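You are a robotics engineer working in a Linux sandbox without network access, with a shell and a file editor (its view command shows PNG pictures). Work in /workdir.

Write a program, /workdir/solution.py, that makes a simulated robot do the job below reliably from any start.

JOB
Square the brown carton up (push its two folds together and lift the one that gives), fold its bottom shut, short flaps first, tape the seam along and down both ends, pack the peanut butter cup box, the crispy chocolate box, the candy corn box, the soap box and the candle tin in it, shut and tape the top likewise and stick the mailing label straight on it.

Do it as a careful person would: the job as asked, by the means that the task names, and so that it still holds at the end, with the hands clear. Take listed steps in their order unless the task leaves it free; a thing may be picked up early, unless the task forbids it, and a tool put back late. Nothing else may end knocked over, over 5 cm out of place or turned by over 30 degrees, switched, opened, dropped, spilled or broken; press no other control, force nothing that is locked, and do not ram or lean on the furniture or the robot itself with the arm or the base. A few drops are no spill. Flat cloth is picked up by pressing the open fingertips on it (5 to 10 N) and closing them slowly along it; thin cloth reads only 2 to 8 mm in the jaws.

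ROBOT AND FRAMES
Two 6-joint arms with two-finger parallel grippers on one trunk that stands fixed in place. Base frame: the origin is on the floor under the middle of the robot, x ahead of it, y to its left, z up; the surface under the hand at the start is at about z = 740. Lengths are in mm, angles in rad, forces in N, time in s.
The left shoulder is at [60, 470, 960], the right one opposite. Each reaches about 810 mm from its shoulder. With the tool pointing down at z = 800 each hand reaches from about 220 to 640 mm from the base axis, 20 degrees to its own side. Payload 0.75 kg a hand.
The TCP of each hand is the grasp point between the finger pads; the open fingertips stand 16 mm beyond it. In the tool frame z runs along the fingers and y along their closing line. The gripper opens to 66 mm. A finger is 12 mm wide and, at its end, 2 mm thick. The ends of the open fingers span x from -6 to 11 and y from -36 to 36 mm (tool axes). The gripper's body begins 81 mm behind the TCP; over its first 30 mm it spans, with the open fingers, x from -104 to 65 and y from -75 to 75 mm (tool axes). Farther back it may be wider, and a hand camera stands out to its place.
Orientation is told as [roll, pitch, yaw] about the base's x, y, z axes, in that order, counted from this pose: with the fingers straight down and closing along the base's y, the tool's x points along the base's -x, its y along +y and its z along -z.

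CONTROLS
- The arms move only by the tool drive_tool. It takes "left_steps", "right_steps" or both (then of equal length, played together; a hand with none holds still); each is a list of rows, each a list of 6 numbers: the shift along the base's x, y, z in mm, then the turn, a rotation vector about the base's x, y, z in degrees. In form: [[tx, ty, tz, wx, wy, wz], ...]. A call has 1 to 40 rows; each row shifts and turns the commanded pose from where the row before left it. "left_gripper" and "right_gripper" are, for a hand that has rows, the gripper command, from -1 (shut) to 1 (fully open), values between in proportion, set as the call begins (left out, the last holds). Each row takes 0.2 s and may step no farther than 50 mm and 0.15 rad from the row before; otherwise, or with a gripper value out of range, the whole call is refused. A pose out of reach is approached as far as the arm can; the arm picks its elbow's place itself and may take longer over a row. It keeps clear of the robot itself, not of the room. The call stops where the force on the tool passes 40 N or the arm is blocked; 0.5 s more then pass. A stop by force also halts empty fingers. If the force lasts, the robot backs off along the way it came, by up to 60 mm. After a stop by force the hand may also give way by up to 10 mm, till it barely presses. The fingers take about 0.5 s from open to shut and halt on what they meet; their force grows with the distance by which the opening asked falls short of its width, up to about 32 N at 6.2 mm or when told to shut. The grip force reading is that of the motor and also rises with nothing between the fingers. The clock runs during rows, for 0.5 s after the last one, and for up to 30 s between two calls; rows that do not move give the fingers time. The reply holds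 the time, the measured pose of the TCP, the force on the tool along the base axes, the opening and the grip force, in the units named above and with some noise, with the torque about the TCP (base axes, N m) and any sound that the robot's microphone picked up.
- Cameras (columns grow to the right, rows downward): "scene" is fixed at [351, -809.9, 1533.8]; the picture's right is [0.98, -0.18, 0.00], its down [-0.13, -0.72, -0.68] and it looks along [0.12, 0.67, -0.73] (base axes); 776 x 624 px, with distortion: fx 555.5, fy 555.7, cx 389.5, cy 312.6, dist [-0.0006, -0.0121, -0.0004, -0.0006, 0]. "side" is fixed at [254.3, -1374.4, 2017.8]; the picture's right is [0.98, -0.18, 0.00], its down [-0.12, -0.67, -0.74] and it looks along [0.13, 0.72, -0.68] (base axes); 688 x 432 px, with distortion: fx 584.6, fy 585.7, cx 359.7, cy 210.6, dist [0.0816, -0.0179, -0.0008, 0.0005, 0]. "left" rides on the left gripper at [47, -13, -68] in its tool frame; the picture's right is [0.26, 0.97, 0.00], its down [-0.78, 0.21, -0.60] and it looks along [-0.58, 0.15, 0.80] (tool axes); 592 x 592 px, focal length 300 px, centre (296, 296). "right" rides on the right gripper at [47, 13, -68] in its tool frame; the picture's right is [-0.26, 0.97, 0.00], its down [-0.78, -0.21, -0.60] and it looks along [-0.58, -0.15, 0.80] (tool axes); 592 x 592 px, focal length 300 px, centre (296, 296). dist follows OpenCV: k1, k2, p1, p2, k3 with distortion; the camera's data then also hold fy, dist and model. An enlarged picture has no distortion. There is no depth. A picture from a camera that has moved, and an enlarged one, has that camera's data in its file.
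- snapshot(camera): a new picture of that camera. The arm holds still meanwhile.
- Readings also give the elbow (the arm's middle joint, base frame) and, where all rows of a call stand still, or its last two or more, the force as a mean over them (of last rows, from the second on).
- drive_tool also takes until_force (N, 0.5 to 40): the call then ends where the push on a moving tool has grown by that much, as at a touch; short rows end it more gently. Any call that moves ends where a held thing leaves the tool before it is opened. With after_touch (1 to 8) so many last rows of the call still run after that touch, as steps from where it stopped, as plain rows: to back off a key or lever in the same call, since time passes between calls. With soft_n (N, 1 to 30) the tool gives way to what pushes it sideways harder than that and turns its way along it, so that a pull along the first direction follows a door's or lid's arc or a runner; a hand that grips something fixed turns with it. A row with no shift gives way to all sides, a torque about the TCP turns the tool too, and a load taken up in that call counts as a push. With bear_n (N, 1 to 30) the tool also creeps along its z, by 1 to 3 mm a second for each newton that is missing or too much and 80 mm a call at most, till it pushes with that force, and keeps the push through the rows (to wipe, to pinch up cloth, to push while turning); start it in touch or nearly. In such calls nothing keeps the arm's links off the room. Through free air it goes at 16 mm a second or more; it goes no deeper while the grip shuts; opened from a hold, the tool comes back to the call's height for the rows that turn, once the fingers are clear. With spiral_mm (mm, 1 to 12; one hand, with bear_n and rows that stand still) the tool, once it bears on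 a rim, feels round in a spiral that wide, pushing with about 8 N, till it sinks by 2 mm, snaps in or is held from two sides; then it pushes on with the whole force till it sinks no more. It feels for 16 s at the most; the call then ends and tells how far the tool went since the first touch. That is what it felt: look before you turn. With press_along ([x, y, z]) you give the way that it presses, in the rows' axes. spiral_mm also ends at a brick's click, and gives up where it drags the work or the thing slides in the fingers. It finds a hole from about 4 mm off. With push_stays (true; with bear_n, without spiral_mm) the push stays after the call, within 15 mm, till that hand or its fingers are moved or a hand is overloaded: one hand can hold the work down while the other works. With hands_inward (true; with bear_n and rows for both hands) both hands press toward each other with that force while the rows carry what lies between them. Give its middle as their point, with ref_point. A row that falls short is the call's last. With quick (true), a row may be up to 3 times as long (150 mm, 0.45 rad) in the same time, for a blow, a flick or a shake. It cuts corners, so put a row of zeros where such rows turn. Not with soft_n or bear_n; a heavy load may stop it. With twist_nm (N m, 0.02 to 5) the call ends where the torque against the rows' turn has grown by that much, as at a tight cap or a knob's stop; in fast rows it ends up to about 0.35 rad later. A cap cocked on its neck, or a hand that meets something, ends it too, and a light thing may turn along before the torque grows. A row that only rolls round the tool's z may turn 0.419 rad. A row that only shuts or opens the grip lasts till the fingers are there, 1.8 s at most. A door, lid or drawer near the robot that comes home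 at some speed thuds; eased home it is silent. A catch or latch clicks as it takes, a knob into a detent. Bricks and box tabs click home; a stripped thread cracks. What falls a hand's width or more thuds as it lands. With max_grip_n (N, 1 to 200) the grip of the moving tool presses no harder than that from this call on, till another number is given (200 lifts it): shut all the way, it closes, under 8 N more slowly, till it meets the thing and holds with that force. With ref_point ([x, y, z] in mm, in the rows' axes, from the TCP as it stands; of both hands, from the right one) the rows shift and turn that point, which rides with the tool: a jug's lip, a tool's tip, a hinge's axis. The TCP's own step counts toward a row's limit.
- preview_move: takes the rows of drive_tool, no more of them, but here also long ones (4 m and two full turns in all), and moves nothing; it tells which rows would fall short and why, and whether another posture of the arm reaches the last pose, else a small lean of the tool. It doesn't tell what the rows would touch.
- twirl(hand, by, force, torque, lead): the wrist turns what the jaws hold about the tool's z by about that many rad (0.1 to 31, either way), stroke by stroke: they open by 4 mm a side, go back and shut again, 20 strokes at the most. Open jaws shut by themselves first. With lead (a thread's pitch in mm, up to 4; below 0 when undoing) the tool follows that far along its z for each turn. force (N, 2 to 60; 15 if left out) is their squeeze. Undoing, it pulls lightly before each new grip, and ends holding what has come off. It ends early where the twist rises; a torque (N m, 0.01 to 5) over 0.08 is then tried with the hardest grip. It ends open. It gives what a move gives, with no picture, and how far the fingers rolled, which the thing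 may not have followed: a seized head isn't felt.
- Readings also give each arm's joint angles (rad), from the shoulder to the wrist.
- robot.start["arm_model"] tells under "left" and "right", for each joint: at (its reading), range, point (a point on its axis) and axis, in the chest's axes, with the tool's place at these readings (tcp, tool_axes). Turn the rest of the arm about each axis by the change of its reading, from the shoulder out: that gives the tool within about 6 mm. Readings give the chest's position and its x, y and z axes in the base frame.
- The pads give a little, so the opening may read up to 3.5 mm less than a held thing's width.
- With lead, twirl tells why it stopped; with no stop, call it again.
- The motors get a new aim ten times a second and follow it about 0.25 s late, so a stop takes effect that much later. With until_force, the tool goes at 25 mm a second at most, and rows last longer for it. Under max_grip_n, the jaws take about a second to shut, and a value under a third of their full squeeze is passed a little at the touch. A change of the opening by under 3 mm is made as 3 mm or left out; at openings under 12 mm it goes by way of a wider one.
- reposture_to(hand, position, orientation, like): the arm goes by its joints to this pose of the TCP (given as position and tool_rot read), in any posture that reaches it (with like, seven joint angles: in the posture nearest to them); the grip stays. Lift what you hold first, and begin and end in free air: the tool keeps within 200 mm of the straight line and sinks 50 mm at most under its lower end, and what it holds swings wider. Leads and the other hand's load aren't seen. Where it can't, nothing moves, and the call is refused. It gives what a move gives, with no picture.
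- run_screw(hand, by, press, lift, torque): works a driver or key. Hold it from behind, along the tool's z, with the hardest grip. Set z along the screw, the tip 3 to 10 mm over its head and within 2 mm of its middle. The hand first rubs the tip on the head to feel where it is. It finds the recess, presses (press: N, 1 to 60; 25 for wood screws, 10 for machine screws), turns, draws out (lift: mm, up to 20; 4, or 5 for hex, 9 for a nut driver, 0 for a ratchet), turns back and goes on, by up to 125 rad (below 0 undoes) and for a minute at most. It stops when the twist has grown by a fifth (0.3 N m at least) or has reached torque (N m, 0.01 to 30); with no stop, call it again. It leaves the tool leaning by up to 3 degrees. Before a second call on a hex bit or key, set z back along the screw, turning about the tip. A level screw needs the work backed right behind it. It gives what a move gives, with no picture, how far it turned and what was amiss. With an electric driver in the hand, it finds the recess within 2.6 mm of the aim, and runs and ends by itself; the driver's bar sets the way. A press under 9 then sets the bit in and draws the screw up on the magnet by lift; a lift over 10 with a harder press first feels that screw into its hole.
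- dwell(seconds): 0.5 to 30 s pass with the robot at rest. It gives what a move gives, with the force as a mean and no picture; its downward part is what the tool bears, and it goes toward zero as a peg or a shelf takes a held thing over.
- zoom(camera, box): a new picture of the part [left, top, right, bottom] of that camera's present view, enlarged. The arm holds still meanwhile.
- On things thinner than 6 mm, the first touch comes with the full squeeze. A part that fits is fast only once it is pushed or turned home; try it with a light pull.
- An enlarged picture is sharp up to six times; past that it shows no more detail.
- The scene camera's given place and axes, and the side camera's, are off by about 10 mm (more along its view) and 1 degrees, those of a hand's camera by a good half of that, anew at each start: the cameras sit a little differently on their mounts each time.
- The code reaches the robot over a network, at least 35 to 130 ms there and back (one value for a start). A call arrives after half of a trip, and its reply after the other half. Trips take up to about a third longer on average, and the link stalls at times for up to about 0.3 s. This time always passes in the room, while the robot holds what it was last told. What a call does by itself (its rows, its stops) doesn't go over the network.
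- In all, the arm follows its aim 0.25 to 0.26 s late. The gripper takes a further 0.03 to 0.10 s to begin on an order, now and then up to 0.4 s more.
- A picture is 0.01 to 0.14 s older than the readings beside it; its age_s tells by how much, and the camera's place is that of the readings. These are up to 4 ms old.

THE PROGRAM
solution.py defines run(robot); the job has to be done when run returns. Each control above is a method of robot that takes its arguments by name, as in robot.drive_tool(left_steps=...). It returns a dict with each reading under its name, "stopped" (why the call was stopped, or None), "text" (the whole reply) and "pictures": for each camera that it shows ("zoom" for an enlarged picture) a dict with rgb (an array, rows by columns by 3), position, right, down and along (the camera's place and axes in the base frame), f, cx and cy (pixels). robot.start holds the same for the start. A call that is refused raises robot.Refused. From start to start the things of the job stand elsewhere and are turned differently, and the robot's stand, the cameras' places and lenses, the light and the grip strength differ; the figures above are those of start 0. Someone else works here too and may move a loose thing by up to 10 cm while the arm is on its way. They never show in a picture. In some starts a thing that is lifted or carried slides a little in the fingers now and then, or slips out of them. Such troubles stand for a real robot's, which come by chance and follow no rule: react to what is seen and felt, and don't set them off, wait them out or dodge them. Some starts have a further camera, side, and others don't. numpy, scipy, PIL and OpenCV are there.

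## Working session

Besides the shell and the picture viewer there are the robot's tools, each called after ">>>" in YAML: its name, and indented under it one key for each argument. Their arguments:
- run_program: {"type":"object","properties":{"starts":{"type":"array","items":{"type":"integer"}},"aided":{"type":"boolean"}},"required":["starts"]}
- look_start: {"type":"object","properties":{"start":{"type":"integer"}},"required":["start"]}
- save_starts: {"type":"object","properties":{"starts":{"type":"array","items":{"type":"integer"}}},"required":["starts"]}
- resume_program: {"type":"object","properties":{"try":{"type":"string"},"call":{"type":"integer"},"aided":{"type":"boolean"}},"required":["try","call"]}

Start 0 reads:
time: 0.0
left_position: [395.1, 320.8, 977.9]
left_tool_rot: [0.007, 0.012, -0.002]
left_force: [0.1, -0.6, -0.1]
left_ft_torque: [0.02, -0.01, 0.02]
left_opening: 66.1
left_grip_force: 0.0
left_joint angles: [0.421, 0.07, 0.0, 1.763, -0.002, 1.325, 0.417]
left_elbow: [133.2, 436.9, 1255.1]
right_position: [281.9, -57.7, 1061.7]
right_tool_rot: [-0.012, 0.01, 0.005]
right_force: [0.1, -0.3, 0.3]
right_ft_torque: [0.02, -0.02, -0.02]
right_opening: 66.1
right_grip_force: 0.0
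right_joint angles: [1.075, 0.417, 0.0, 0.983, 0.005, 1.759, 1.07]
right_elbow: [144.0, -314.9, 1210.1]
chest position: [0.2, 0.1, 960.1]
chest axes: [[1.0, 0.0, 0.0], [0.0, 1.0, 0.0], [0.0, 0.0, 1.0]]
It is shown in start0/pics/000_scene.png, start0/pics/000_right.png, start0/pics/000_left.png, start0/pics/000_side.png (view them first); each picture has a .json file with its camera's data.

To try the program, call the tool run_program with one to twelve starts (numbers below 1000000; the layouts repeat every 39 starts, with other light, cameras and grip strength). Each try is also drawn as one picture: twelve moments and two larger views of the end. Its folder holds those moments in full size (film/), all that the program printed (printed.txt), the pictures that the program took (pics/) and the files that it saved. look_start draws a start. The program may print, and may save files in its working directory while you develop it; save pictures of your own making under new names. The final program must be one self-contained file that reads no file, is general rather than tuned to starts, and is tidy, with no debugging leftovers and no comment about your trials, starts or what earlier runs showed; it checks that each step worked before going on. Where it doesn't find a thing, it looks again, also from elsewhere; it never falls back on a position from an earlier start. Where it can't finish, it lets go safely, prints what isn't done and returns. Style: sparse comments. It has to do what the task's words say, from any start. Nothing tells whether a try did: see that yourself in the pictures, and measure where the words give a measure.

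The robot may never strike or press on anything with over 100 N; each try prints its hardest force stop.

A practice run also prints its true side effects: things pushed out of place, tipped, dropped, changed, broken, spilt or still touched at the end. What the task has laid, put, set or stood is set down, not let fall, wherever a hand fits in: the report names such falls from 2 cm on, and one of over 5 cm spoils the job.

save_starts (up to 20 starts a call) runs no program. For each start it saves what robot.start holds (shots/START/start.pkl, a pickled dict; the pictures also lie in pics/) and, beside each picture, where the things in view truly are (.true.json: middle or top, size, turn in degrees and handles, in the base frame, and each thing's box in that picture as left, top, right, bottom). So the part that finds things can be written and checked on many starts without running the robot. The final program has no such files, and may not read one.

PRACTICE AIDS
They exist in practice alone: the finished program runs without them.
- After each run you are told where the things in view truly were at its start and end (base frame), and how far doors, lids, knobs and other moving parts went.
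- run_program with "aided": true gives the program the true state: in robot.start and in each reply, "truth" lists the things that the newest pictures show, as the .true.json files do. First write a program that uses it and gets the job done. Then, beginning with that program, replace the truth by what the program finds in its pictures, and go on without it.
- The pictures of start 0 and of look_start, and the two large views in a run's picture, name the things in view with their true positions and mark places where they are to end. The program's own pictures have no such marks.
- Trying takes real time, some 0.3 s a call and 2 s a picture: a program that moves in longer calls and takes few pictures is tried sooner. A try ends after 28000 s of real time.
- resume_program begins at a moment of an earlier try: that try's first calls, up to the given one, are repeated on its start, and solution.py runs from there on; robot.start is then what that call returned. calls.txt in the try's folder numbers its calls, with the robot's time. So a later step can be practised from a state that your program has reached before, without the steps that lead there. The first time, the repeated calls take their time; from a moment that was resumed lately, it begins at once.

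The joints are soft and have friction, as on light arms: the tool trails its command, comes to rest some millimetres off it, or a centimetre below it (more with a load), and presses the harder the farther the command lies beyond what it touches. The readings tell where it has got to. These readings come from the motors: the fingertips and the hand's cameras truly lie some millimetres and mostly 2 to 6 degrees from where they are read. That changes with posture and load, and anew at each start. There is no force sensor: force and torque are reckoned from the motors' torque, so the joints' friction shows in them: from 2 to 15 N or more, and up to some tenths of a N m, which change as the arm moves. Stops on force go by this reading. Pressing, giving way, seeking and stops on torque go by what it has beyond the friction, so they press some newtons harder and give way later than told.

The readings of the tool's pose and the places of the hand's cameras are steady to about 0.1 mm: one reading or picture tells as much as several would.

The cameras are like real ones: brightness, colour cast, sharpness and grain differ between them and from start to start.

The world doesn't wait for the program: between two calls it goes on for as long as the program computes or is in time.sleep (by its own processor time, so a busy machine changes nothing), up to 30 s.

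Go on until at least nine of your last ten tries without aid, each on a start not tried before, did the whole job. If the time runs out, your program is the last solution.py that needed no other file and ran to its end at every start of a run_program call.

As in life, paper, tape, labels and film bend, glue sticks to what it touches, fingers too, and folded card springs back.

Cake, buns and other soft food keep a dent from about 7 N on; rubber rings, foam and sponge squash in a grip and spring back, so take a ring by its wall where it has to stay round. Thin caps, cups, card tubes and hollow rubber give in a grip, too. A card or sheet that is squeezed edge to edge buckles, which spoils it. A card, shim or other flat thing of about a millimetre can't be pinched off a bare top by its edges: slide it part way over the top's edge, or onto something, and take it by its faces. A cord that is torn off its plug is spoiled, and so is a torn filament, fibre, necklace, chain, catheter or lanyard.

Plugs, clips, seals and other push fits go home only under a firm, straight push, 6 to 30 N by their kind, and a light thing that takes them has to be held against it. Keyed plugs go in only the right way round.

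```bash
cd /workdir; ls -laR . | head -100; nproc; free -g; python3 -V; pip list 2>/dev/null
```

```text
.:
total 16
drwxr-xr-x  4 agent agent 4096 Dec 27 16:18 .
drwxr-xr-x 22 root  root  4096 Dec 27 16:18 ..
drwxr-xr-x  2 agent agent 4096 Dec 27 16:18 pics
drwxr-xr-x  3 agent agent 4096 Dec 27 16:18 start0

./pics:
total 8
drwxr-xr-x 2 agent agent 4096 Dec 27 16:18 .
drwxr-xr-x 4 agent agent 4096 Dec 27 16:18 ..

./start0:
total 12
drwxr-xr-x 3 agent agent 4096 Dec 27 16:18 .
drwxr-xr-x 4 agent agent 4096 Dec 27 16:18 ..
drwxr-xr-x 2 agent agent 4096 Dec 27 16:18 pics

./start0/pics:
total 2052
drwxr-xr-x 2 agent agent   4096 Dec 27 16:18 .
drwxr-xr-x 3 agent agent   4096 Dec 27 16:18 ..
-rw-r--r-- 1 agent agent    195 Jan  1  1970 000_left.json
-rw-r--r-- 1 agent agent 480138 Jan  1  1970 000_left.png
-rw-r--r-- 1 agent agent    196 Jan  1  1970 000_right.json
-rw-r--r-- 1 agent agent 520902 Jan  1  1970 000_right.png
-rw-r--r-- 1 agent agent    277 Jan  1  1970 000_scene.json
-rw-r--r-- 1 agent agent 615605 Jan  1  1970 000_scene.png
-rw-r--r-- 1 agent agent    274 Jan  1  1970 000_side.json
-rw-r--r-- 1 agent agent 449073 Jan  1  1970 000_side.png
2
               total        used        free      shared  buff/cache   available
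Mem:               3           0           3           0           0           3
Swap:              0           0           0
Python 3.13.15
```

View /workdir/start0/pics/000_scene.png

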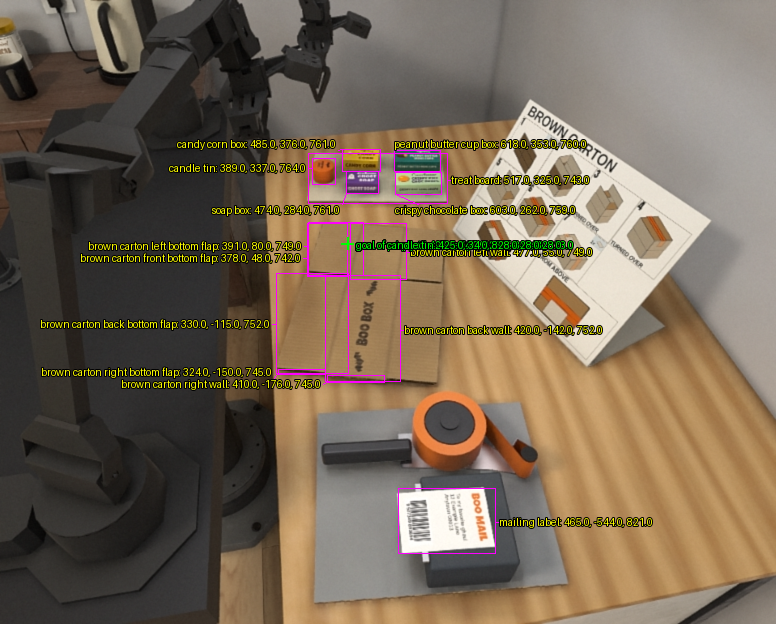

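View /workdir/start0/pics/000_right.png

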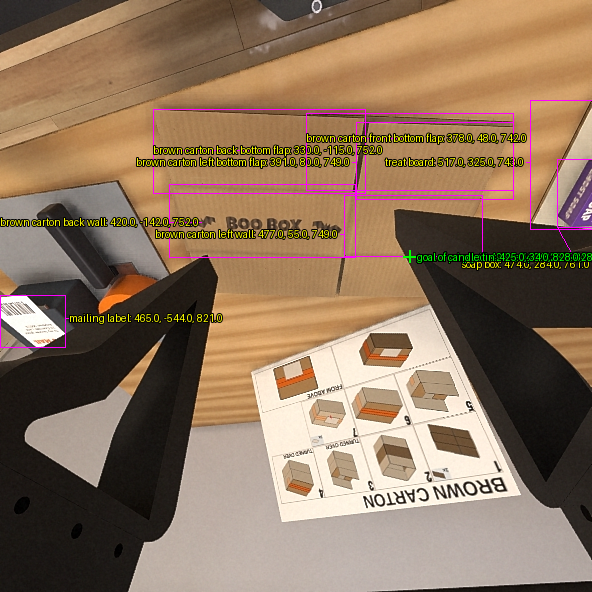

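View /workdir/start0/pics/000_left.png

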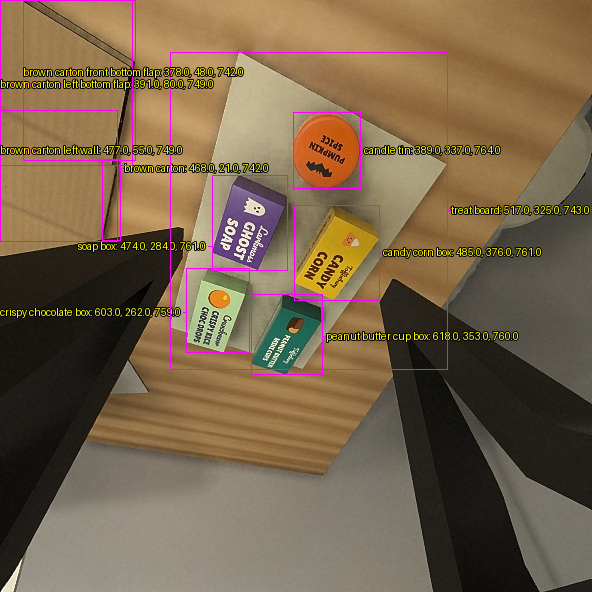

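View /workdir/start0/pics/000_side.png

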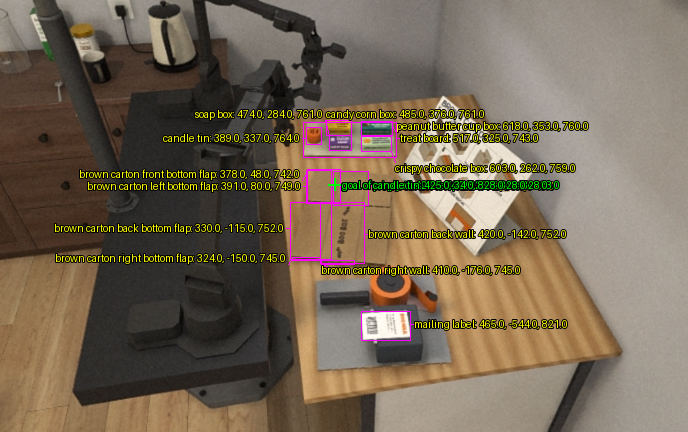

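>>> save_starts:
  starts: [0,1,2,3,4,5,6,7,8,9,10,11,12,13,14,15,16,17,18,19]

```text
shots/0: start.pkl, pics/000_scene.true.json, pics/000_right.true.json, pics/000_left.true.json, pics/000_side.true.json
shots/1: start.pkl, pics/000_scene.true.json, pics/000_right.true.json, pics/000_left.true.json, pics/000_side.true.json
shots/2: start.pkl, pics/000_scene.true.json, pics/000_right.true.json, pics/000_left.true.json, pics/000_side.true.json
shots/3: start.pkl, pics/000_scene.true.json, pics/000_right.true.json, pics/000_left.true.json, pics/000_side.true.json
shots/4: start.pkl, pics/000_scene.true.json, pics/000_right.true.json, pics/000_left.true.json, pics/000_side.true.json
shots/5: start.pkl, pics/000_scene.true.json, pics/000_right.true.json, pics/000_left.true.json, pics/000_side.true.json
shots/6: start.pkl, pics/000_scene.true.json, pics/000_right.true.json, pics/000_left.true.json, pics/000_side.true.json
shots/7: start.pkl, pics/000_scene.true.json, pics/000_right.true.json, pics/000_left.true.json, pics/000_side.true.json
shots/8: start.pkl, pics/000_scene.true.json, pics/000_right.true.json, pics/000_left.true.json, pics/000_side.true.json
shots/9: start.pkl, pics/000_scene.true.json, pics/000_right.true.json, pics/000_left.true.json, pics/000_side.true.json
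shots/10: start.pkl, pics/000_scene.true.json, pics/000_right.true.json, pics/000_left.true.json, pics/000_side.true.json
shots/11: start.pkl, pics/000_scene.true.json, pics/000_right.true.json, pics/000_left.true.json, pics/000_side.true.json
shots/12: start.pkl, pics/000_scene.true.json, pics/000_right.true.json, pics/000_left.true.json, pics/000_side.true.json
shots/13: start.pkl, pics/000_scene.true.json, pics/000_right.true.json, pics/000_left.true.json, pics/000_side.true.json
shots/14: start.pkl, pics/000_scene.true.json, pics/000_right.true.json, pics/000_left.true.json, pics/000_side.true.json
shots/15: start.pkl, pics/000_scene.true.json, pics/000_right.true.json, pics/000_left.true.json, pics/000_side.true.json
shots/16: start.pkl, pics/000_scene.true.json, pics/000_right.true.json, pics/000_left.true.json, pics/000_side.true.json
shots/17: start.pkl, pics/000_scene.true.json, pics/000_right.true.json, pics/000_left.true.json, pics/000_side.true.json
shots/18: start.pkl, pics/000_scene.true.json, pics/000_right.true.json, pics/000_left.true.json, pics/000_side.true.json
shots/19: start.pkl, pics/000_scene.true.json, pics/000_right.true.json, pics/000_left.true.json, pics/000_side.true.json
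```

```bash
cd /workdir; cat start0/pics/*.json; python3 -c "
import numpy, scipy, cv2, PIL; print(numpy.__version__, scipy.__version__, cv2.__version__, PIL.__version__)"; python3 -c "import matplotlib; print(matplotlib.__version__)"; python3 -c "import mujoco"; df -h /workdir
```

```text
{"position": [348.4, 307.5, 1046.2], "right": [-0.2553, 0.9668, 0.0104], "down": [0.7829, 0.2004, 0.5891], "along": [0.5675, 0.1585, -0.808], "f": 299.6, "cx": 296.0, "cy": 296.0, "age_s": 0.051}{"position": [235.8, -44.3, 1129.8], "right": [0.2501, 0.9681, -0.0143], "down": [0.7827, -0.1934, 0.5916], "along": [0.57, -0.1591, -0.8061], "f": 299.6, "cx": 296.0, "cy": 296.0, "age_s": 0.055}{"position": [351.0, -809.9, 1533.8], "right": [0.9832, -0.1827, 0.0], "down": [-0.1335, -0.7186, -0.6825], "along": [0.1247, 0.671, -0.7309], "f": 555.5, "cx": 389.5, "cy": 312.6, "fy": 555.7, "dist": [-0.0006, -0.0121, -0.0004, -0.0006, 0], "model": "radial", "age_s": 0.024}{"position": [254.3, -1374.4, 2017.8], "right": [0.9842, -0.1768, 0.0], "down": [-0.1197, -0.6663, -0.736], "along": [0.1302, 0.7244, -0.677], "f": 584.6, "cx": 359.7, "cy": 210.6, "fy": 585.7, "dist": [0.0816, -0.0179, -0.0008, 0.0005, 0], "model": "radial", "age_s": 0.04}2.3.5 1.16.1 4.12.0 12.3.0
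Filesystem      Size  Used Avail Use% Mounted on
/dev/vda        252G  1.5G   80G   2% /Traceback (most recent call last):
  File "<string>", line 1, in <module>
    import matplotlib; print(matplotlib.__version__)
    ^^^^^^^^^^^^^^^^^
ModuleNotFoundError: No module named 'matplotlib'
```

>>> save_starts:
  starts: [20,21,22,23,24,25,26,27,28,29,30,31,32,33,34,35,36,37,38,39]

```text
shots/20: start.pkl, pics/000_scene.true.json, pics/000_right.true.json, pics/000_left.true.json, pics/000_side.true.json
shots/21: start.pkl, pics/000_scene.true.json, pics/000_right.true.json, pics/000_left.true.json, pics/000_side.true.json
shots/22: start.pkl, pics/000_scene.true.json, pics/000_right.true.json, pics/000_left.true.json, pics/000_side.true.json
shots/23: start.pkl, pics/000_scene.true.json, pics/000_right.true.json, pics/000_left.true.json, pics/000_side.true.json
shots/24: start.pkl, pics/000_scene.true.json, pics/000_right.true.json, pics/000_left.true.json, pics/000_side.true.json
shots/25: start.pkl, pics/000_scene.true.json, pics/000_right.true.json, pics/000_left.true.json, pics/000_side.true.json
shots/26: start.pkl, pics/000_scene.true.json, pics/000_right.true.json, pics/000_left.true.json, pics/000_side.true.json
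shots/27: start.pkl, pics/000_scene.true.json, pics/000_right.true.json, pics/000_left.true.json, pics/000_side.true.json
shots/28: start.pkl, pics/000_scene.true.json, pics/000_right.true.json, pics/000_left.true.json, pics/000_side.true.json
shots/29: start.pkl, pics/000_scene.true.json, pics/000_right.true.json, pics/000_left.true.json, pics/000_side.true.json
shots/30: start.pkl, pics/000_scene.true.json, pics/000_right.true.json, pics/000_left.true.json, pics/000_side.true.json
shots/31: start.pkl, pics/000_scene.true.json, pics/000_right.true.json, pics/000_left.true.json, pics/000_side.true.json
shots/32: start.pkl, pics/000_scene.true.json, pics/000_right.true.json, pics/000_left.true.json, pics/000_side.true.json
shots/33: start.pkl, pics/000_scene.true.json, pics/000_right.true.json, pics/000_left.true.json, pics/000_side.true.json
shots/34: start.pkl, pics/000_scene.true.json, pics/000_right.true.json, pics/000_left.true.json, pics/000_side.true.json
shots/35: start.pkl, pics/000_scene.true.json, pics/000_right.true.json, pics/000_left.true.json, pics/000_side.true.json
shots/36: start.pkl, pics/000_scene.true.json, pics/000_right.true.json, pics/000_left.true.json, pics/000_side.true.json
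shots/37: start.pkl, pics/000_scene.true.json, pics/000_right.true.json, pics/000_left.true.json, pics/000_side.true.json
shots/38: start.pkl, pics/000_scene.true.json, pics/000_right.true.json, pics/000_left.true.json, pics/000_side.true.json
shots/39: start.pkl, pics/000_scene.true.json, pics/000_right.true.json, pics/000_left.true.json, pics/000_side.true.json
```

```bash
cd /workdir; ls shots/0 shots/0/pics; cat shots/0/pics/000_scene.true.json; echo; python3 -c "
import pickle
d=pickle.load(open('shots/0/start.pkl','rb'))
for k,v in d.items():
    if k=='pictures':
        for c,p in v.items(): print(c,{kk:(vv if kk!='rgb' else vv.shape) for kk,vv in p.items()})
    else: print(k,v)
"
```

```text
shots/0:
pics
start.pkl

shots/0/pics:
000_left.json
000_left.png
000_left.true.json
000_right.json
000_right.png
000_right.true.json
000_scene.json
000_scene.png
000_scene.true.json
000_side.json
000_side.png
000_side.true.json
{"time_s": 0.0, "things": [{"name": "brown carton", "centre": [468.0, 21.0, 742.0], "size": [240.0, 101.0, 4.0], "yaw": -106.0, "tilt": 0, "foot_top_z": [740.0, 743.0]}, {"name": "peanut butter cup box", "centre": [618.0, 353.0, 760.0], "size": [110.0, 52.0, 28.0], "yaw": -10.0, "tilt": 0, "foot_top_z": [746.0, 774.0], "box": [394, 150, 440, 171]}, {"name": "brown carton inside", "top": [425.0, 34.0, 828.0], "size": [228.0, 158.0], "yaw": -106.0}, {"name": "crispy chocolate box", "centre": [603.0, 262.0, 759.0], "size": [105.0, 50.0, 26.0], "yaw": -8.0, "tilt": 0, "foot_top_z": [746.0, 772.0], "box": [395, 172, 441, 194]}, {"name": "candy corn box", "centre": [485.0, 376.0, 761.0], "size": [85.0, 50.0, 30.0], "yaw": -13.0, "tilt": 0, "foot_top_z": [746.0, 776.0], "box": [342, 149, 380, 171]}, {"name": "soap box", "centre": [474.0, 284.0, 761.0], "size":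 [75.0, 50.0, 30.0], "yaw": -10.0, "tilt": 0, "foot_top_z": [746.0, 776.0], "box": [346, 171, 378, 193]}, {"name": "candle tin", "centre": [389.0, 337.0, 764.0], "size": [54.0, 54.0, 36.0], "yaw": -100.0, "tilt": 0, "foot_top_z": [746.0, 782.0], "box": [312, 158, 335, 184]}, {"name": "mailing label", "centre": [465.0, -544.0, 821.0], "size": [76.0, 114.0, 0.0], "yaw": -96.0, "tilt": 0, "foot_top_z": [820.0, 822.0], "box": [398, 488, 495, 553]}, {"name": "treat board", "centre": [517.0, 325.0, 743.0], "size": [200.0, 320.0, 6.0], "yaw": -100.0, "tilt": 0, "foot_top_z": [740.0, 746.0], "box": [308, 153, 447, 203]}, {"name": "brown carton back bottom flap", "centre": [330.0, -115.0, 752.0], "handles": [[286.0, -143.0, 752.0]], "moves": "turns", "axis": [-0.28, -0.96, 0.0], "pivot": [372.0, -128.0, 752.0], "now": 0.0, "shut_open": [90.0, 0.0], "box": [276, 273, 348, 373]}, {"name": "brown carton left bottom flap", "centre": [391.0, 80.0, 749.0], "handles": [[350.0, 64.0, 750.0]], "moves": "turns", "axis": [-0.28, -0.96, 0.03], "pivot": [433.0, 68.0, 749.0], "now": 0.0, "shut_open": [90.0, 0.0], "box": [308, 222, 363, 275]}, {"name": "brown carton right bottom flap", "centre": [324.0, -150.0, 745.0], "handles": [[298.0, -114.0, 744.0]], "moves": "turns", "axis": [0.28, 0.96, -0.03], "pivot": [365.0, -162.0, 745.0], "now": -0.0, "shut_open": [90.0, 0.0], "box": [278, 369, 325, 374]}, {"name": "brown carton front bottom flap", "centre": [378.0, 48.0, 742.0], "handles": [[355.0, 95.0, 742.0]], "moves": "turns", "axis": [0.28, 0.96, 0.0], "pivot": [419.0, 36.0, 742.0], "now": 0.0, "shut_open": [90.0, 0.0], "box": [307, 223, 347, 276]}, {"name": "brown carton back wall", "centre": [420.0, -142.0, 752.0], "moves": "turns", "axis": [-0.96, 0.28, 0.0], "pivot": [387.0, -257.0, 750.0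], "now": 178.0, "shut_open": [90.0, 0.0], "box": [325, 275, 400, 381]}, {"name": "brown carton left wall", "centre": [477.0, 55.0, 749.0], "moves": "turns", "axis": [-0.96, 0.28, 0.0], "pivot": [454.0, -26.0, 750.0], "now": 2.0, "shut_open": [90.0, 0.0], "box": [350, 223, 406, 279]}, {"name": "brown carton right wall", "centre": [410.0, -176.0, 745.0], "moves": "turns", "axis": [-0.96, 0.28, 0.0], "pivot": [434.0, -94.0, 743.0], "now": 2.0, "shut_open": [90.0, 0.0], "box": [327, 375, 384, 382]}]}
stopped None
text time: 0.0
left_position: [395.1, 320.8, 977.9]
left_tool_rot: [0.007, 0.012, -0.002]
left_force: [0.1, -0.6, -0.1]
left_ft_torque: [0.02, -0.01, 0.02]
left_opening: 66.1
left_grip_force: 0.0
left_joint angles: [0.421, 0.07, 0.0, 1.763, -0.002, 1.325, 0.417]
left_elbow: [133.2, 436.9, 1255.1]
right_position: [281.9, -57.7, 1061.7]
right_tool_rot: [-0.012, 0.01, 0.005]
right_force: [0.1, -0.3, 0.3]
right_ft_torque: [0.02, -0.02, -0.02]
right_opening: 66.1
right_grip_force: 0.0
right_joint angles: [1.075, 0.417, 0.0, 0.983, 0.005, 1.759, 1.07]
right_elbow: [144.0, -314.9, 1210.1]
chest position: [0.2, 0.1, 960.1]
chest axes: [[1.0, 0.0, 0.0], [0.0, 1.0, 0.0], [0.0, 0.0, 1.0]]
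time 0.0
left_position [395.1, 320.8, 977.9]
left_tool_rot [0.007, 0.012, -0.002]
left_force [0.1, -0.6, -0.1]
left_ft_torque [0.02, -0.01, 0.02]
left_opening 66.1
left_grip_force 0.0
left_joint angles [0.421, 0.07, 0.0, 1.763, -0.002, 1.325, 0.417]
left_elbow [133.2, 436.9, 1255.1]
right_position [281.9, -57.7, 1061.7]
right_tool_rot [-0.012, 0.01, 0.005]
right_force [0.1, -0.3, 0.3]
right_ft_torque [0.02, -0.02, -0.02]
right_opening 66.1
right_grip_force 0.0
right_joint angles [1.075, 0.417, 0.0, 0.983, 0.005, 1.759, 1.07]
right_elbow [144.0, -314.9, 1210.1]
chest position [0.2, 0.1, 960.1]
chest axes [[1.0, 0.0, 0.0], [0.0, 1.0, 0.0], [0.0, 0.0, 1.0]]
scene {'position': array([ 351. , -809.9, 1533.8]), 'right': array([ 0.9832, -0.1827,  0.    ]), 'down': array([-0.1335, -0.7186, -0.6825]), 'along': array([ 0.1247,  0.671 , -0.7309]), 'f': 555.5, 'cx': 389.5, 'cy': 312.6, 'fy': 555.7, 'dist': array([-0.0006, -0.0121, -0.0004, -0.0006,  0.    ]), 'model': 'radial', 'age_s': 0.024, 'rgb': (624, 776, 3)}
right {'position': array([ 235.8,  -44.3, 1129.8]), 'right': array([ 0.2501,  0.9681, -0.0143]), 'down': array([ 0.7827, -0.1934,  0.5916]), 'along': array([ 0.57  , -0.1591, -0.8061]), 'f': 299.6, 'cx': 296.0, 'cy': 296.0, 'age_s': 0.055, 'rgb': (592, 592, 3)}
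left {'position': array([ 348.4,  307.5, 1046.2]), 'right': array([-0.2553,  0.9668,  0.0104]), 'down': array([0.7829, 0.2004, 0.5891]), 'along': array([ 0.5675,  0.1585, -0.808 ]), 'f': 299.6, 'cx': 296.0, 'cy': 296.0, 'age_s': 0.051, 'rgb': (592, 592, 3)}
side {'position': array([  254.3, -1374.4,  2017.8]), 'right': array([ 0.9842, -0.1768,  0.    ]), 'down': array([-0.1197, -0.6663, -0.736 ]), 'along': array([ 0.1302,  0.7244, -0.677 ]), 'f': 584.6, 'cx': 359.7, 'cy': 210.6, 'fy': 585.7, 'dist': array([ 0.0816, -0.0179, -0.0008,  0.0005,  0.    ]), 'model': 'radial', 'age_s': 0.04, 'rgb': (432, 688, 3)}
arm_model {'left': {'at': [0.41993, 0.06929, 0.0, 1.76278, -0.00175, 1.32505, 0.41783], 'range': [[-3.05433, 3.05433], [-1.81514, 1.22173], [0.0, 0.0], [0.03491, 3.10669], [-3.05433, 3.05433], [-1.8326, 2.19911], [-3.05433, 3.05433]], 'point': [[60.0, 470.0, -48.0], [60.0, 470.0, 0.0], [60.0, 470.0, 0.0], [133.2, 437.3, 295.2], [309.6, 358.5, 243.5], [397.9, 319.2, 217.7], [396.4, 320.0, 112.9]], 'axis': [[0.0, 0.0, -1.0], [0.4077, 0.9131, 0.0], [0.0, 0.0, 0.0], [0.4077, 0.9131, 0.0], [-0.8821, 0.3938, 0.2583], [0.4081, 0.9129, 0.0016], [0.0135, -0.0078, 0.9999]], 'slides': [False, False, False, False, False, False, False], 'tcp': [395.2, 320.7, 17.9], 'tool_axes': [[-0.9999, 0.0017, 0.0127], [0.0018, 1.0, 0.0078], [-0.0127, 0.0078, -0.9999]]}, 'right': {'at': [1.07477, 0.41661, 0.0, 0.98279, 0.00436, 1.75842, 1.06919], 'range': [[-3.05433, 3.05433], [-1.81514, 1.22173], [0.0, 0.0], [0.03491, 3.10669], [-3.05433, 3.05433], [-1.8326, 2.19911], [-3.05433, 3.05433]], 'point': [[60.0, -470.0, -48.1], [60.0, -470.0, 0.0], [60.0, -470.0, 0.0], [143.7, -315.3, 250.2], [237.5, -142.0, 284.4], [284.4, -55.4, 301.4], [283.2, -56.6, 196.7]], 'axis': [[0.0, 0.0, 1.0], [-0.8795, 0.4759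, 0.0], [0.0, 0.0, 0.0], [-0.8795, 0.4759, 0.0], [0.4689, 0.8666, 0.1706], [-0.8798, 0.4752, 0.0044], [-0.0116, -0.0122, -0.9999]], 'slides': [False, False, False, False, False, False, False], 'tcp': [282.1, -57.8, 101.7], 'tool_axes': [[-0.9999, -0.0055, 0.0109], [-0.0056, 0.9999, -0.0122], [-0.0108, -0.0122, -0.9999]]}}
```

```bash
cd /workdir; cat > /tmp/a.py <<'E'
import json,pickle,numpy as np,cv2
for s in range(40):
    th={}
    for c in ['scene','left','right','side']:
        try: d=json.load(open(f'shots/{s}/pics/000_{c}.true.json'))
        except: continue
        for t in d['things']: th[t['name']]=t
    p=pickle.load(open(f'shots/{s}/start.pkl','rb'))
    def f(n):
        t=th.get(n)
        if not t: return n+':-'
        return f"{n[:8]}:{[int(x) for x in t.get('centre',t.get('top'))]} {t.get('size')} {t.get('yaw')}"
    print(s,f('brown carton'),f('mailing label'),f('treat board'),list(p['pictures'].keys()), p['pictures']['scene']['position'], p['pictures']['scene']['rgb'].shape)
    if s==0: allnames=set()
    allnames|=set(th)
print(allnames)
ims=[]
for s in range(40):
    p=pickle.load(open(f'shots/{s}/start.pkl','rb'))
    im=cv2.resize(p['pictures']['scene']['rgb'][:,:,::-1],(485,390),interpolation=cv2.INTER_AREA)
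    cv2.putText(im,str(s),(5,25),0,1,(0,255,0),2)
    ims.append(im)
import os
os.makedirs('v',exist_ok=True)
for k in range(0,40,12):
    x=ims[k:k+12]
    while len(x)<12: x.append(x[0]*0)
    cv2.imwrite(f'v/m{k//12}.png',np.vstack([np.hstack(x[i:i+4]) for i in range(0,12,4)]))
E
python3 /tmp/a.py
```

```text
0 brown ca:[468, 21, 742] [240.0, 101.0, 4.0] -106.0 mailing :[465, -544, 821] [76.0, 114.0, 0.0] -96.0 treat bo:[517, 325, 743] [200.0, 320.0, 6.0] -100.0 ['scene', 'right', 'left', 'side'] [ 351.  -809.9 1533.8] (624, 776, 3)
1 brown ca:[394, 102, 742] [240.0, 101.0, 4.0] -74.0 mailing :[441, -427, 821] [76.0, 114.0, 0.0] -91.0 treat board:- ['scene', 'right', 'left', 'side'] [ 523.2 -696.1 1534.4] (624, 776, 3)
2 brown ca:[442, 1, 742] [240.0, 101.0, 4.0] -102.0 mailing :[490, -537, 821] [76.0, 114.0, 0.0] -79.0 treat bo:[391, 346, 743] [200.0, 320.0, 6.0] 6.0 ['scene', 'right', 'left', 'side'] [-270.4  726.4 1786.1] (624, 776, 3)
3 brown ca:[460, 84, 742] [240.0, 101.0, 4.0] -97.0 mailing :[482, -419, 821] [76.0, 114.0, 0.0] -88.0 treat bo:[597, 441, 743] [200.0, 320.0, 6.0] 119.0 ['scene', 'right', 'left', 'side'] [ 193.7 -670.5 1566. ] (624, 776, 3)
4 brown ca:[389, 125, 742] [240.0, 101.0, 4.0] -90.0 mailing :[414, -419, 821] [76.0, 114.0, 0.0] -90.0 treat bo:[494, 369, 743] [200.0, 320.0, 6.0] 88.0 ['scene', 'right', 'left', 'side'] [ 210.7 -598.7 1616.6] (624, 776, 3)
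5 brown ca:[373, 165, 742] [240.0, 101.0, 4.0] -75.0 mailing :[414, -385, 821] [76.0, 114.0, 0.0] -93.0 treat bo:[427, 465, 743] [200.0, 320.0, 6.0] -101.0 ['scene', 'right', 'left', 'side'] [  89.3  544.6 1676.6] (624, 776, 3)
6 brown ca:[483, 37, 742] [240.0, 101.0, 4.0] -93.0 mailing :[503, -470, 821] [76.0, 114.0, 0.0] -98.0 treat board:- ['scene', 'right', 'left', 'side'] [  79.6 -802.1 1893.7] (624, 776, 3)
7 brown ca:[409, 48, 742] [240.0, 101.0, 4.0] -81.0 mailing :[452, -493, 821] [76.0, 114.0, 0.0] -86.0 treat board:- ['scene', 'right', 'left', 'side'] [ 592.3 -593.9 1689.2] (624, 776, 3)
8 brown ca:[362, 100, 742] [240.0, 101.0, 4.0] -101.0 mailing :[418, -412, 821] [76.0, 114.0, 0.0] -95.0 treat board:- ['scene', 'right', 'left', 'side'] [-237.4 -439.6 1948.1] (624, 776, 3)
9 brown ca:[440, 94, 742] [240.0, 101.0, 4.0] -110.0 mailing :[502, -467, 821] [76.0, 114.0, 0.0] -73.0 treat board:- ['scene', 'right', 'left', 'side'] [ 778.5  660.3 1524.8] (624, 776, 3)
10 brown ca:[401, 53, 742] [240.0, 101.0, 4.0] -95.0 mailing :[477, -487, 821] [76.0, 114.0, 0.0] -88.0 treat board:- ['scene', 'right', 'left', 'side'] [ -44.1  742.6 1967. ] (624, 776, 3)
11 brown ca:[485, 77, 742] [240.0, 101.0, 4.0] -88.0 mailing :[449, -497, 821] [76.0, 114.0, 0.0] -93.0 treat bo:[506, 384, 743] [200.0, 320.0, 6.0] -115.0 ['scene', 'right', 'left', 'side'] [    8.6 -1089.3  2198.6] (624, 776, 3)
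12 brown ca:[377, 118, 742] [240.0, 101.0, 4.0] -82.0 mailing :[399, -413, 821] [76.0, 114.0, 0.0] -102.0 treat board:- ['scene', 'right', 'left', 'side'] [-243.7  964.8 2227.4] (624, 776, 3)
13 brown ca:[471, 28, 742] [240.0, 101.0, 4.0] -100.0 mailing :[476, -486, 821] [76.0, 114.0, 0.0] -82.0 treat bo:[609, 383, 743] [200.0, 320.0, 6.0] -78.0 ['scene', 'right', 'left', 'side'] [ 362.7 -725.6 1603.6] (624, 776, 3)
14 brown ca:[387, 50, 742] [240.0, 101.0, 4.0] -81.0 mailing :[462, -483, 821] [76.0, 114.0, 0.0] -95.0 treat board:- ['scene', 'right', 'left', 'side'] [-332.  -719.5 1839.6] (624, 776, 3)
15 brown ca:[402, 103, 742] [240.0, 101.0, 4.0] -76.0 mailing :[474, -415, 821] [76.0, 114.0, 0.0] -82.0 treat bo:[517, 463, 743] [200.0, 320.0, 6.0] -177.0 ['scene', 'right', 'left', 'side'] [ 101.8 -715.8 1977.7] (624, 776, 3)
16 brown ca:[439, 75, 742] [240.0, 101.0, 4.0] -90.0 mailing :[464, -469, 821] [76.0, 114.0, 0.0] -90.0 treat board:- ['scene', 'right', 'left', 'side'] [ 831.5  518.  1603.8] (624, 776, 3)
17 brown ca:[389, 75, 742] [240.0, 101.0, 4.0] -90.0 mailing :[414, -469, 821] [76.0, 114.0, 0.0] -90.0 treat board:- ['scene', 'right', 'left', 'side'] [ 820.6  634.7 1516.7] (624, 776, 3)
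18 brown ca:[407, 74, 742] [240.0, 101.0, 4.0] -82.0 mailing :[466, -459, 821] [76.0, 114.0, 0.0] -85.0 treat board:- ['scene', 'right', 'left', 'side'] [  54.9  448.9 1624.1] (624, 776, 3)
19 brown ca:[339, 111, 742] [240.0, 101.0, 4.0] -97.0 mailing :[454, -432, 821] [76.0, 114.0, 0.0] -81.0 treat board:- ['scene', 'right', 'left', 'side'] [ -83.9  675.8 1962.3] (624, 776, 3)
20 brown ca:[473, 14, 742] [240.0, 101.0, 4.0] -93.0 mailing :[452, -552, 821] [76.0, 114.0, 0.0] -95.0 treat bo:[419, 363, 743] [200.0, 320.0, 6.0] 179.0 ['scene', 'right', 'left', 'side'] [ 437.4  820.1 1455.3] (624, 776, 3)
21 brown ca:[352, 141, 742] [240.0, 101.0, 4.0] -66.0 mailing :[407, -433, 821] [76.0, 114.0, 0.0] -98.0 treat board:- ['scene', 'right', 'left', 'side'] [ 268.7  899.5 1400.4] (624, 776, 3)
22 brown ca:[436, 106, 742] [240.0, 101.0, 4.0] -120.0 mailing :[433, -428, 821] [76.0, 114.0, 0.0] -89.0 treat bo:[431, 493, 743] [200.0, 320.0, 6.0] -73.0 ['scene', 'right', 'left', 'side'] [ -35.8 -864.8 1890.5] (624, 776, 3)
23 brown ca:[465, 46, 742] [240.0, 101.0, 4.0] -92.0 mailing :[465, -461, 821] [76.0, 114.0, 0.0] -88.0 treat bo:[496, 424, 743] [200.0, 320.0, 6.0] 178.0 ['scene', 'right', 'left', 'side'] [ -26.4  679.  2009.9] (624, 776, 3)
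24 brown ca:[439, 75, 742] [240.0, 101.0, 4.0] -90.0 mailing :[464, -469, 821] [76.0, 114.0, 0.0] -90.0 treat board:- ['scene', 'right', 'left', 'side'] [-121.5  553.1 2001.3] (624, 776, 3)
25 brown ca:[391, 37, 742] [240.0, 101.0, 4.0] -76.0 mailing :[444, -474, 821] [76.0, 114.0, 0.0] -93.0 treat board:- ['scene', 'right', 'left', 'side'] [-534.7  762.6 2169.3] (624, 776, 3)
26 brown ca:[435, 164, 742] [240.0, 101.0, 4.0] -85.0 mailing :[407, -358, 821] [76.0, 114.0, 0.0] -94.0 treat board:- ['scene', 'right', 'left', 'side'] [-298.8 -601.2 1792.8] (624, 776, 3)
27 brown ca:[467, 90, 742] [240.0, 101.0, 4.0] -116.0 mailing :[479, -468, 821] [76.0, 114.0, 0.0] -82.0 treat board:- ['scene', 'right', 'left', 'side'] [ 209.2  564.3 1676.1] (624, 776, 3)
28 brown ca:[382, 215, 742] [240.0, 101.0, 4.0] -97.0 mailing :[435, -316, 821] [76.0, 114.0, 0.0] -88.0 treat board:- ['scene', 'right', 'left', 'side'] [ 182.5  811.  1564.7] (624, 776, 3)
29 brown ca:[439, 75, 742] [240.0, 101.0, 4.0] -90.0 mailing :[464, -469, 821] [76.0, 114.0, 0.0] -90.0 treat bo:[528, 349, 743] [200.0, 320.0, 6.0] -74.0 ['scene', 'right', 'left', 'side'] [ 139.1 -672.2 1549.1] (624, 776, 3)
30 brown ca:[439, 75, 742] [240.0, 101.0, 4.0] -90.0 mailing :[464, -469, 821] [76.0, 114.0, 0.0] -90.0 treat bo:[463, 408, 743] [200.0, 320.0, 6.0] 113.0 ['scene', 'right', 'left', 'side'] [-268.8  824.  2265.9] (624, 776, 3)
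31 brown ca:[441, 113, 742] [240.0, 101.0, 4.0] -96.0 mailing :[458, -446, 821] [76.0, 114.0, 0.0] -88.0 treat bo:[563, 395, 743] [200.0, 320.0, 6.0] 84.0 ['scene', 'right', 'left', 'side'] [  -6.8  544.1 1578.1] (624, 776, 3)
32 brown ca:[451, 26, 742] [240.0, 101.0, 4.0] -101.0 mailing :[424, -491, 821] [76.0, 114.0, 0.0] -92.0 treat board:- ['scene', 'right', 'left', 'side'] [-348.2  781.9 2284. ] (624, 776, 3)
33 brown ca:[432, 67, 742] [240.0, 101.0, 4.0] -112.0 mailing :[400, -462, 821] [76.0, 114.0, 0.0] -101.0 treat bo:[472, 447, 743] [200.0, 320.0, 6.0] -74.0 ['scene', 'right', 'left', 'side'] [ -61.5 -389.9 1766.9] (624, 776, 3)
34 brown ca:[364, 151, 742] [240.0, 101.0, 4.0] -66.0 mailing :[448, -359, 821] [76.0, 114.0, 0.0] -80.0 treat board:- ['scene', 'right', 'left', 'side'] [ 243.6 -553.9 1619.8] (624, 776, 3)
35 brown ca:[489, 175, 742] [240.0, 101.0, 4.0] -90.0 mailing :[514, -369, 821] [76.0, 114.0, 0.0] -90.0 treat board:- ['scene', 'right', 'left', 'side'] [  44.   880.  1392.6] (624, 776, 3)
36 brown ca:[389, 225, 742] [240.0, 101.0, 4.0] -90.0 mailing :[414, -319, 821] [76.0, 114.0, 0.0] -90.0 treat board:- ['scene', 'right', 'left', 'side'] [  25.4 -316.  1688.3] (624, 776, 3)
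37 brown ca:[389, 125, 742] [240.0, 101.0, 4.0] -90.0 mailing :[414, -419, 821] [76.0, 114.0, 0.0] -90.0 treat board:- ['scene', 'right', 'left', 'side'] [ 818.7 -583.8 1517.8] (624, 776, 3)
38 brown ca:[391, 34, 742] [240.0, 101.0, 4.0] -75.0 mailing :[471, -473, 821] [76.0, 114.0, 0.0] -84.0 treat bo:[541, 360, 743] [200.0, 320.0, 6.0] -106.0 ['scene', 'right', 'left', 'side'] [  92.6 -762.4 1416. ] (624, 776, 3)
39 brown ca:[468, 21, 742] [240.0, 101.0, 4.0] -106.0 mailing :[465, -544, 821] [76.0, 114.0, 0.0] -96.0 treat board:- ['scene', 'right', 'left', 'side'] [ 268.  -550.  1851.8] (624, 776, 3)
{'brown carton left bottom flap', 'brown carton right wall', 'brown carton back wall', 'label feeder', 'brown carton right top flap', 'peanut butter cup box', 'soap box', 'brown carton back bottom flap', 'brown carton left wall', 'brown carton right bottom flap', 'brown carton', 'candy corn box', 'brown carton front top flap', 'brown carton front bottom flap', 'kettle', 'brown carton back top flap', 'brown carton left top flap', 'treat board', 'mailing label', 'brown carton inside', 'kettle lid', 'tool board', 'crispy chocolate box', 'candle tin', 'black tape gun'}
```

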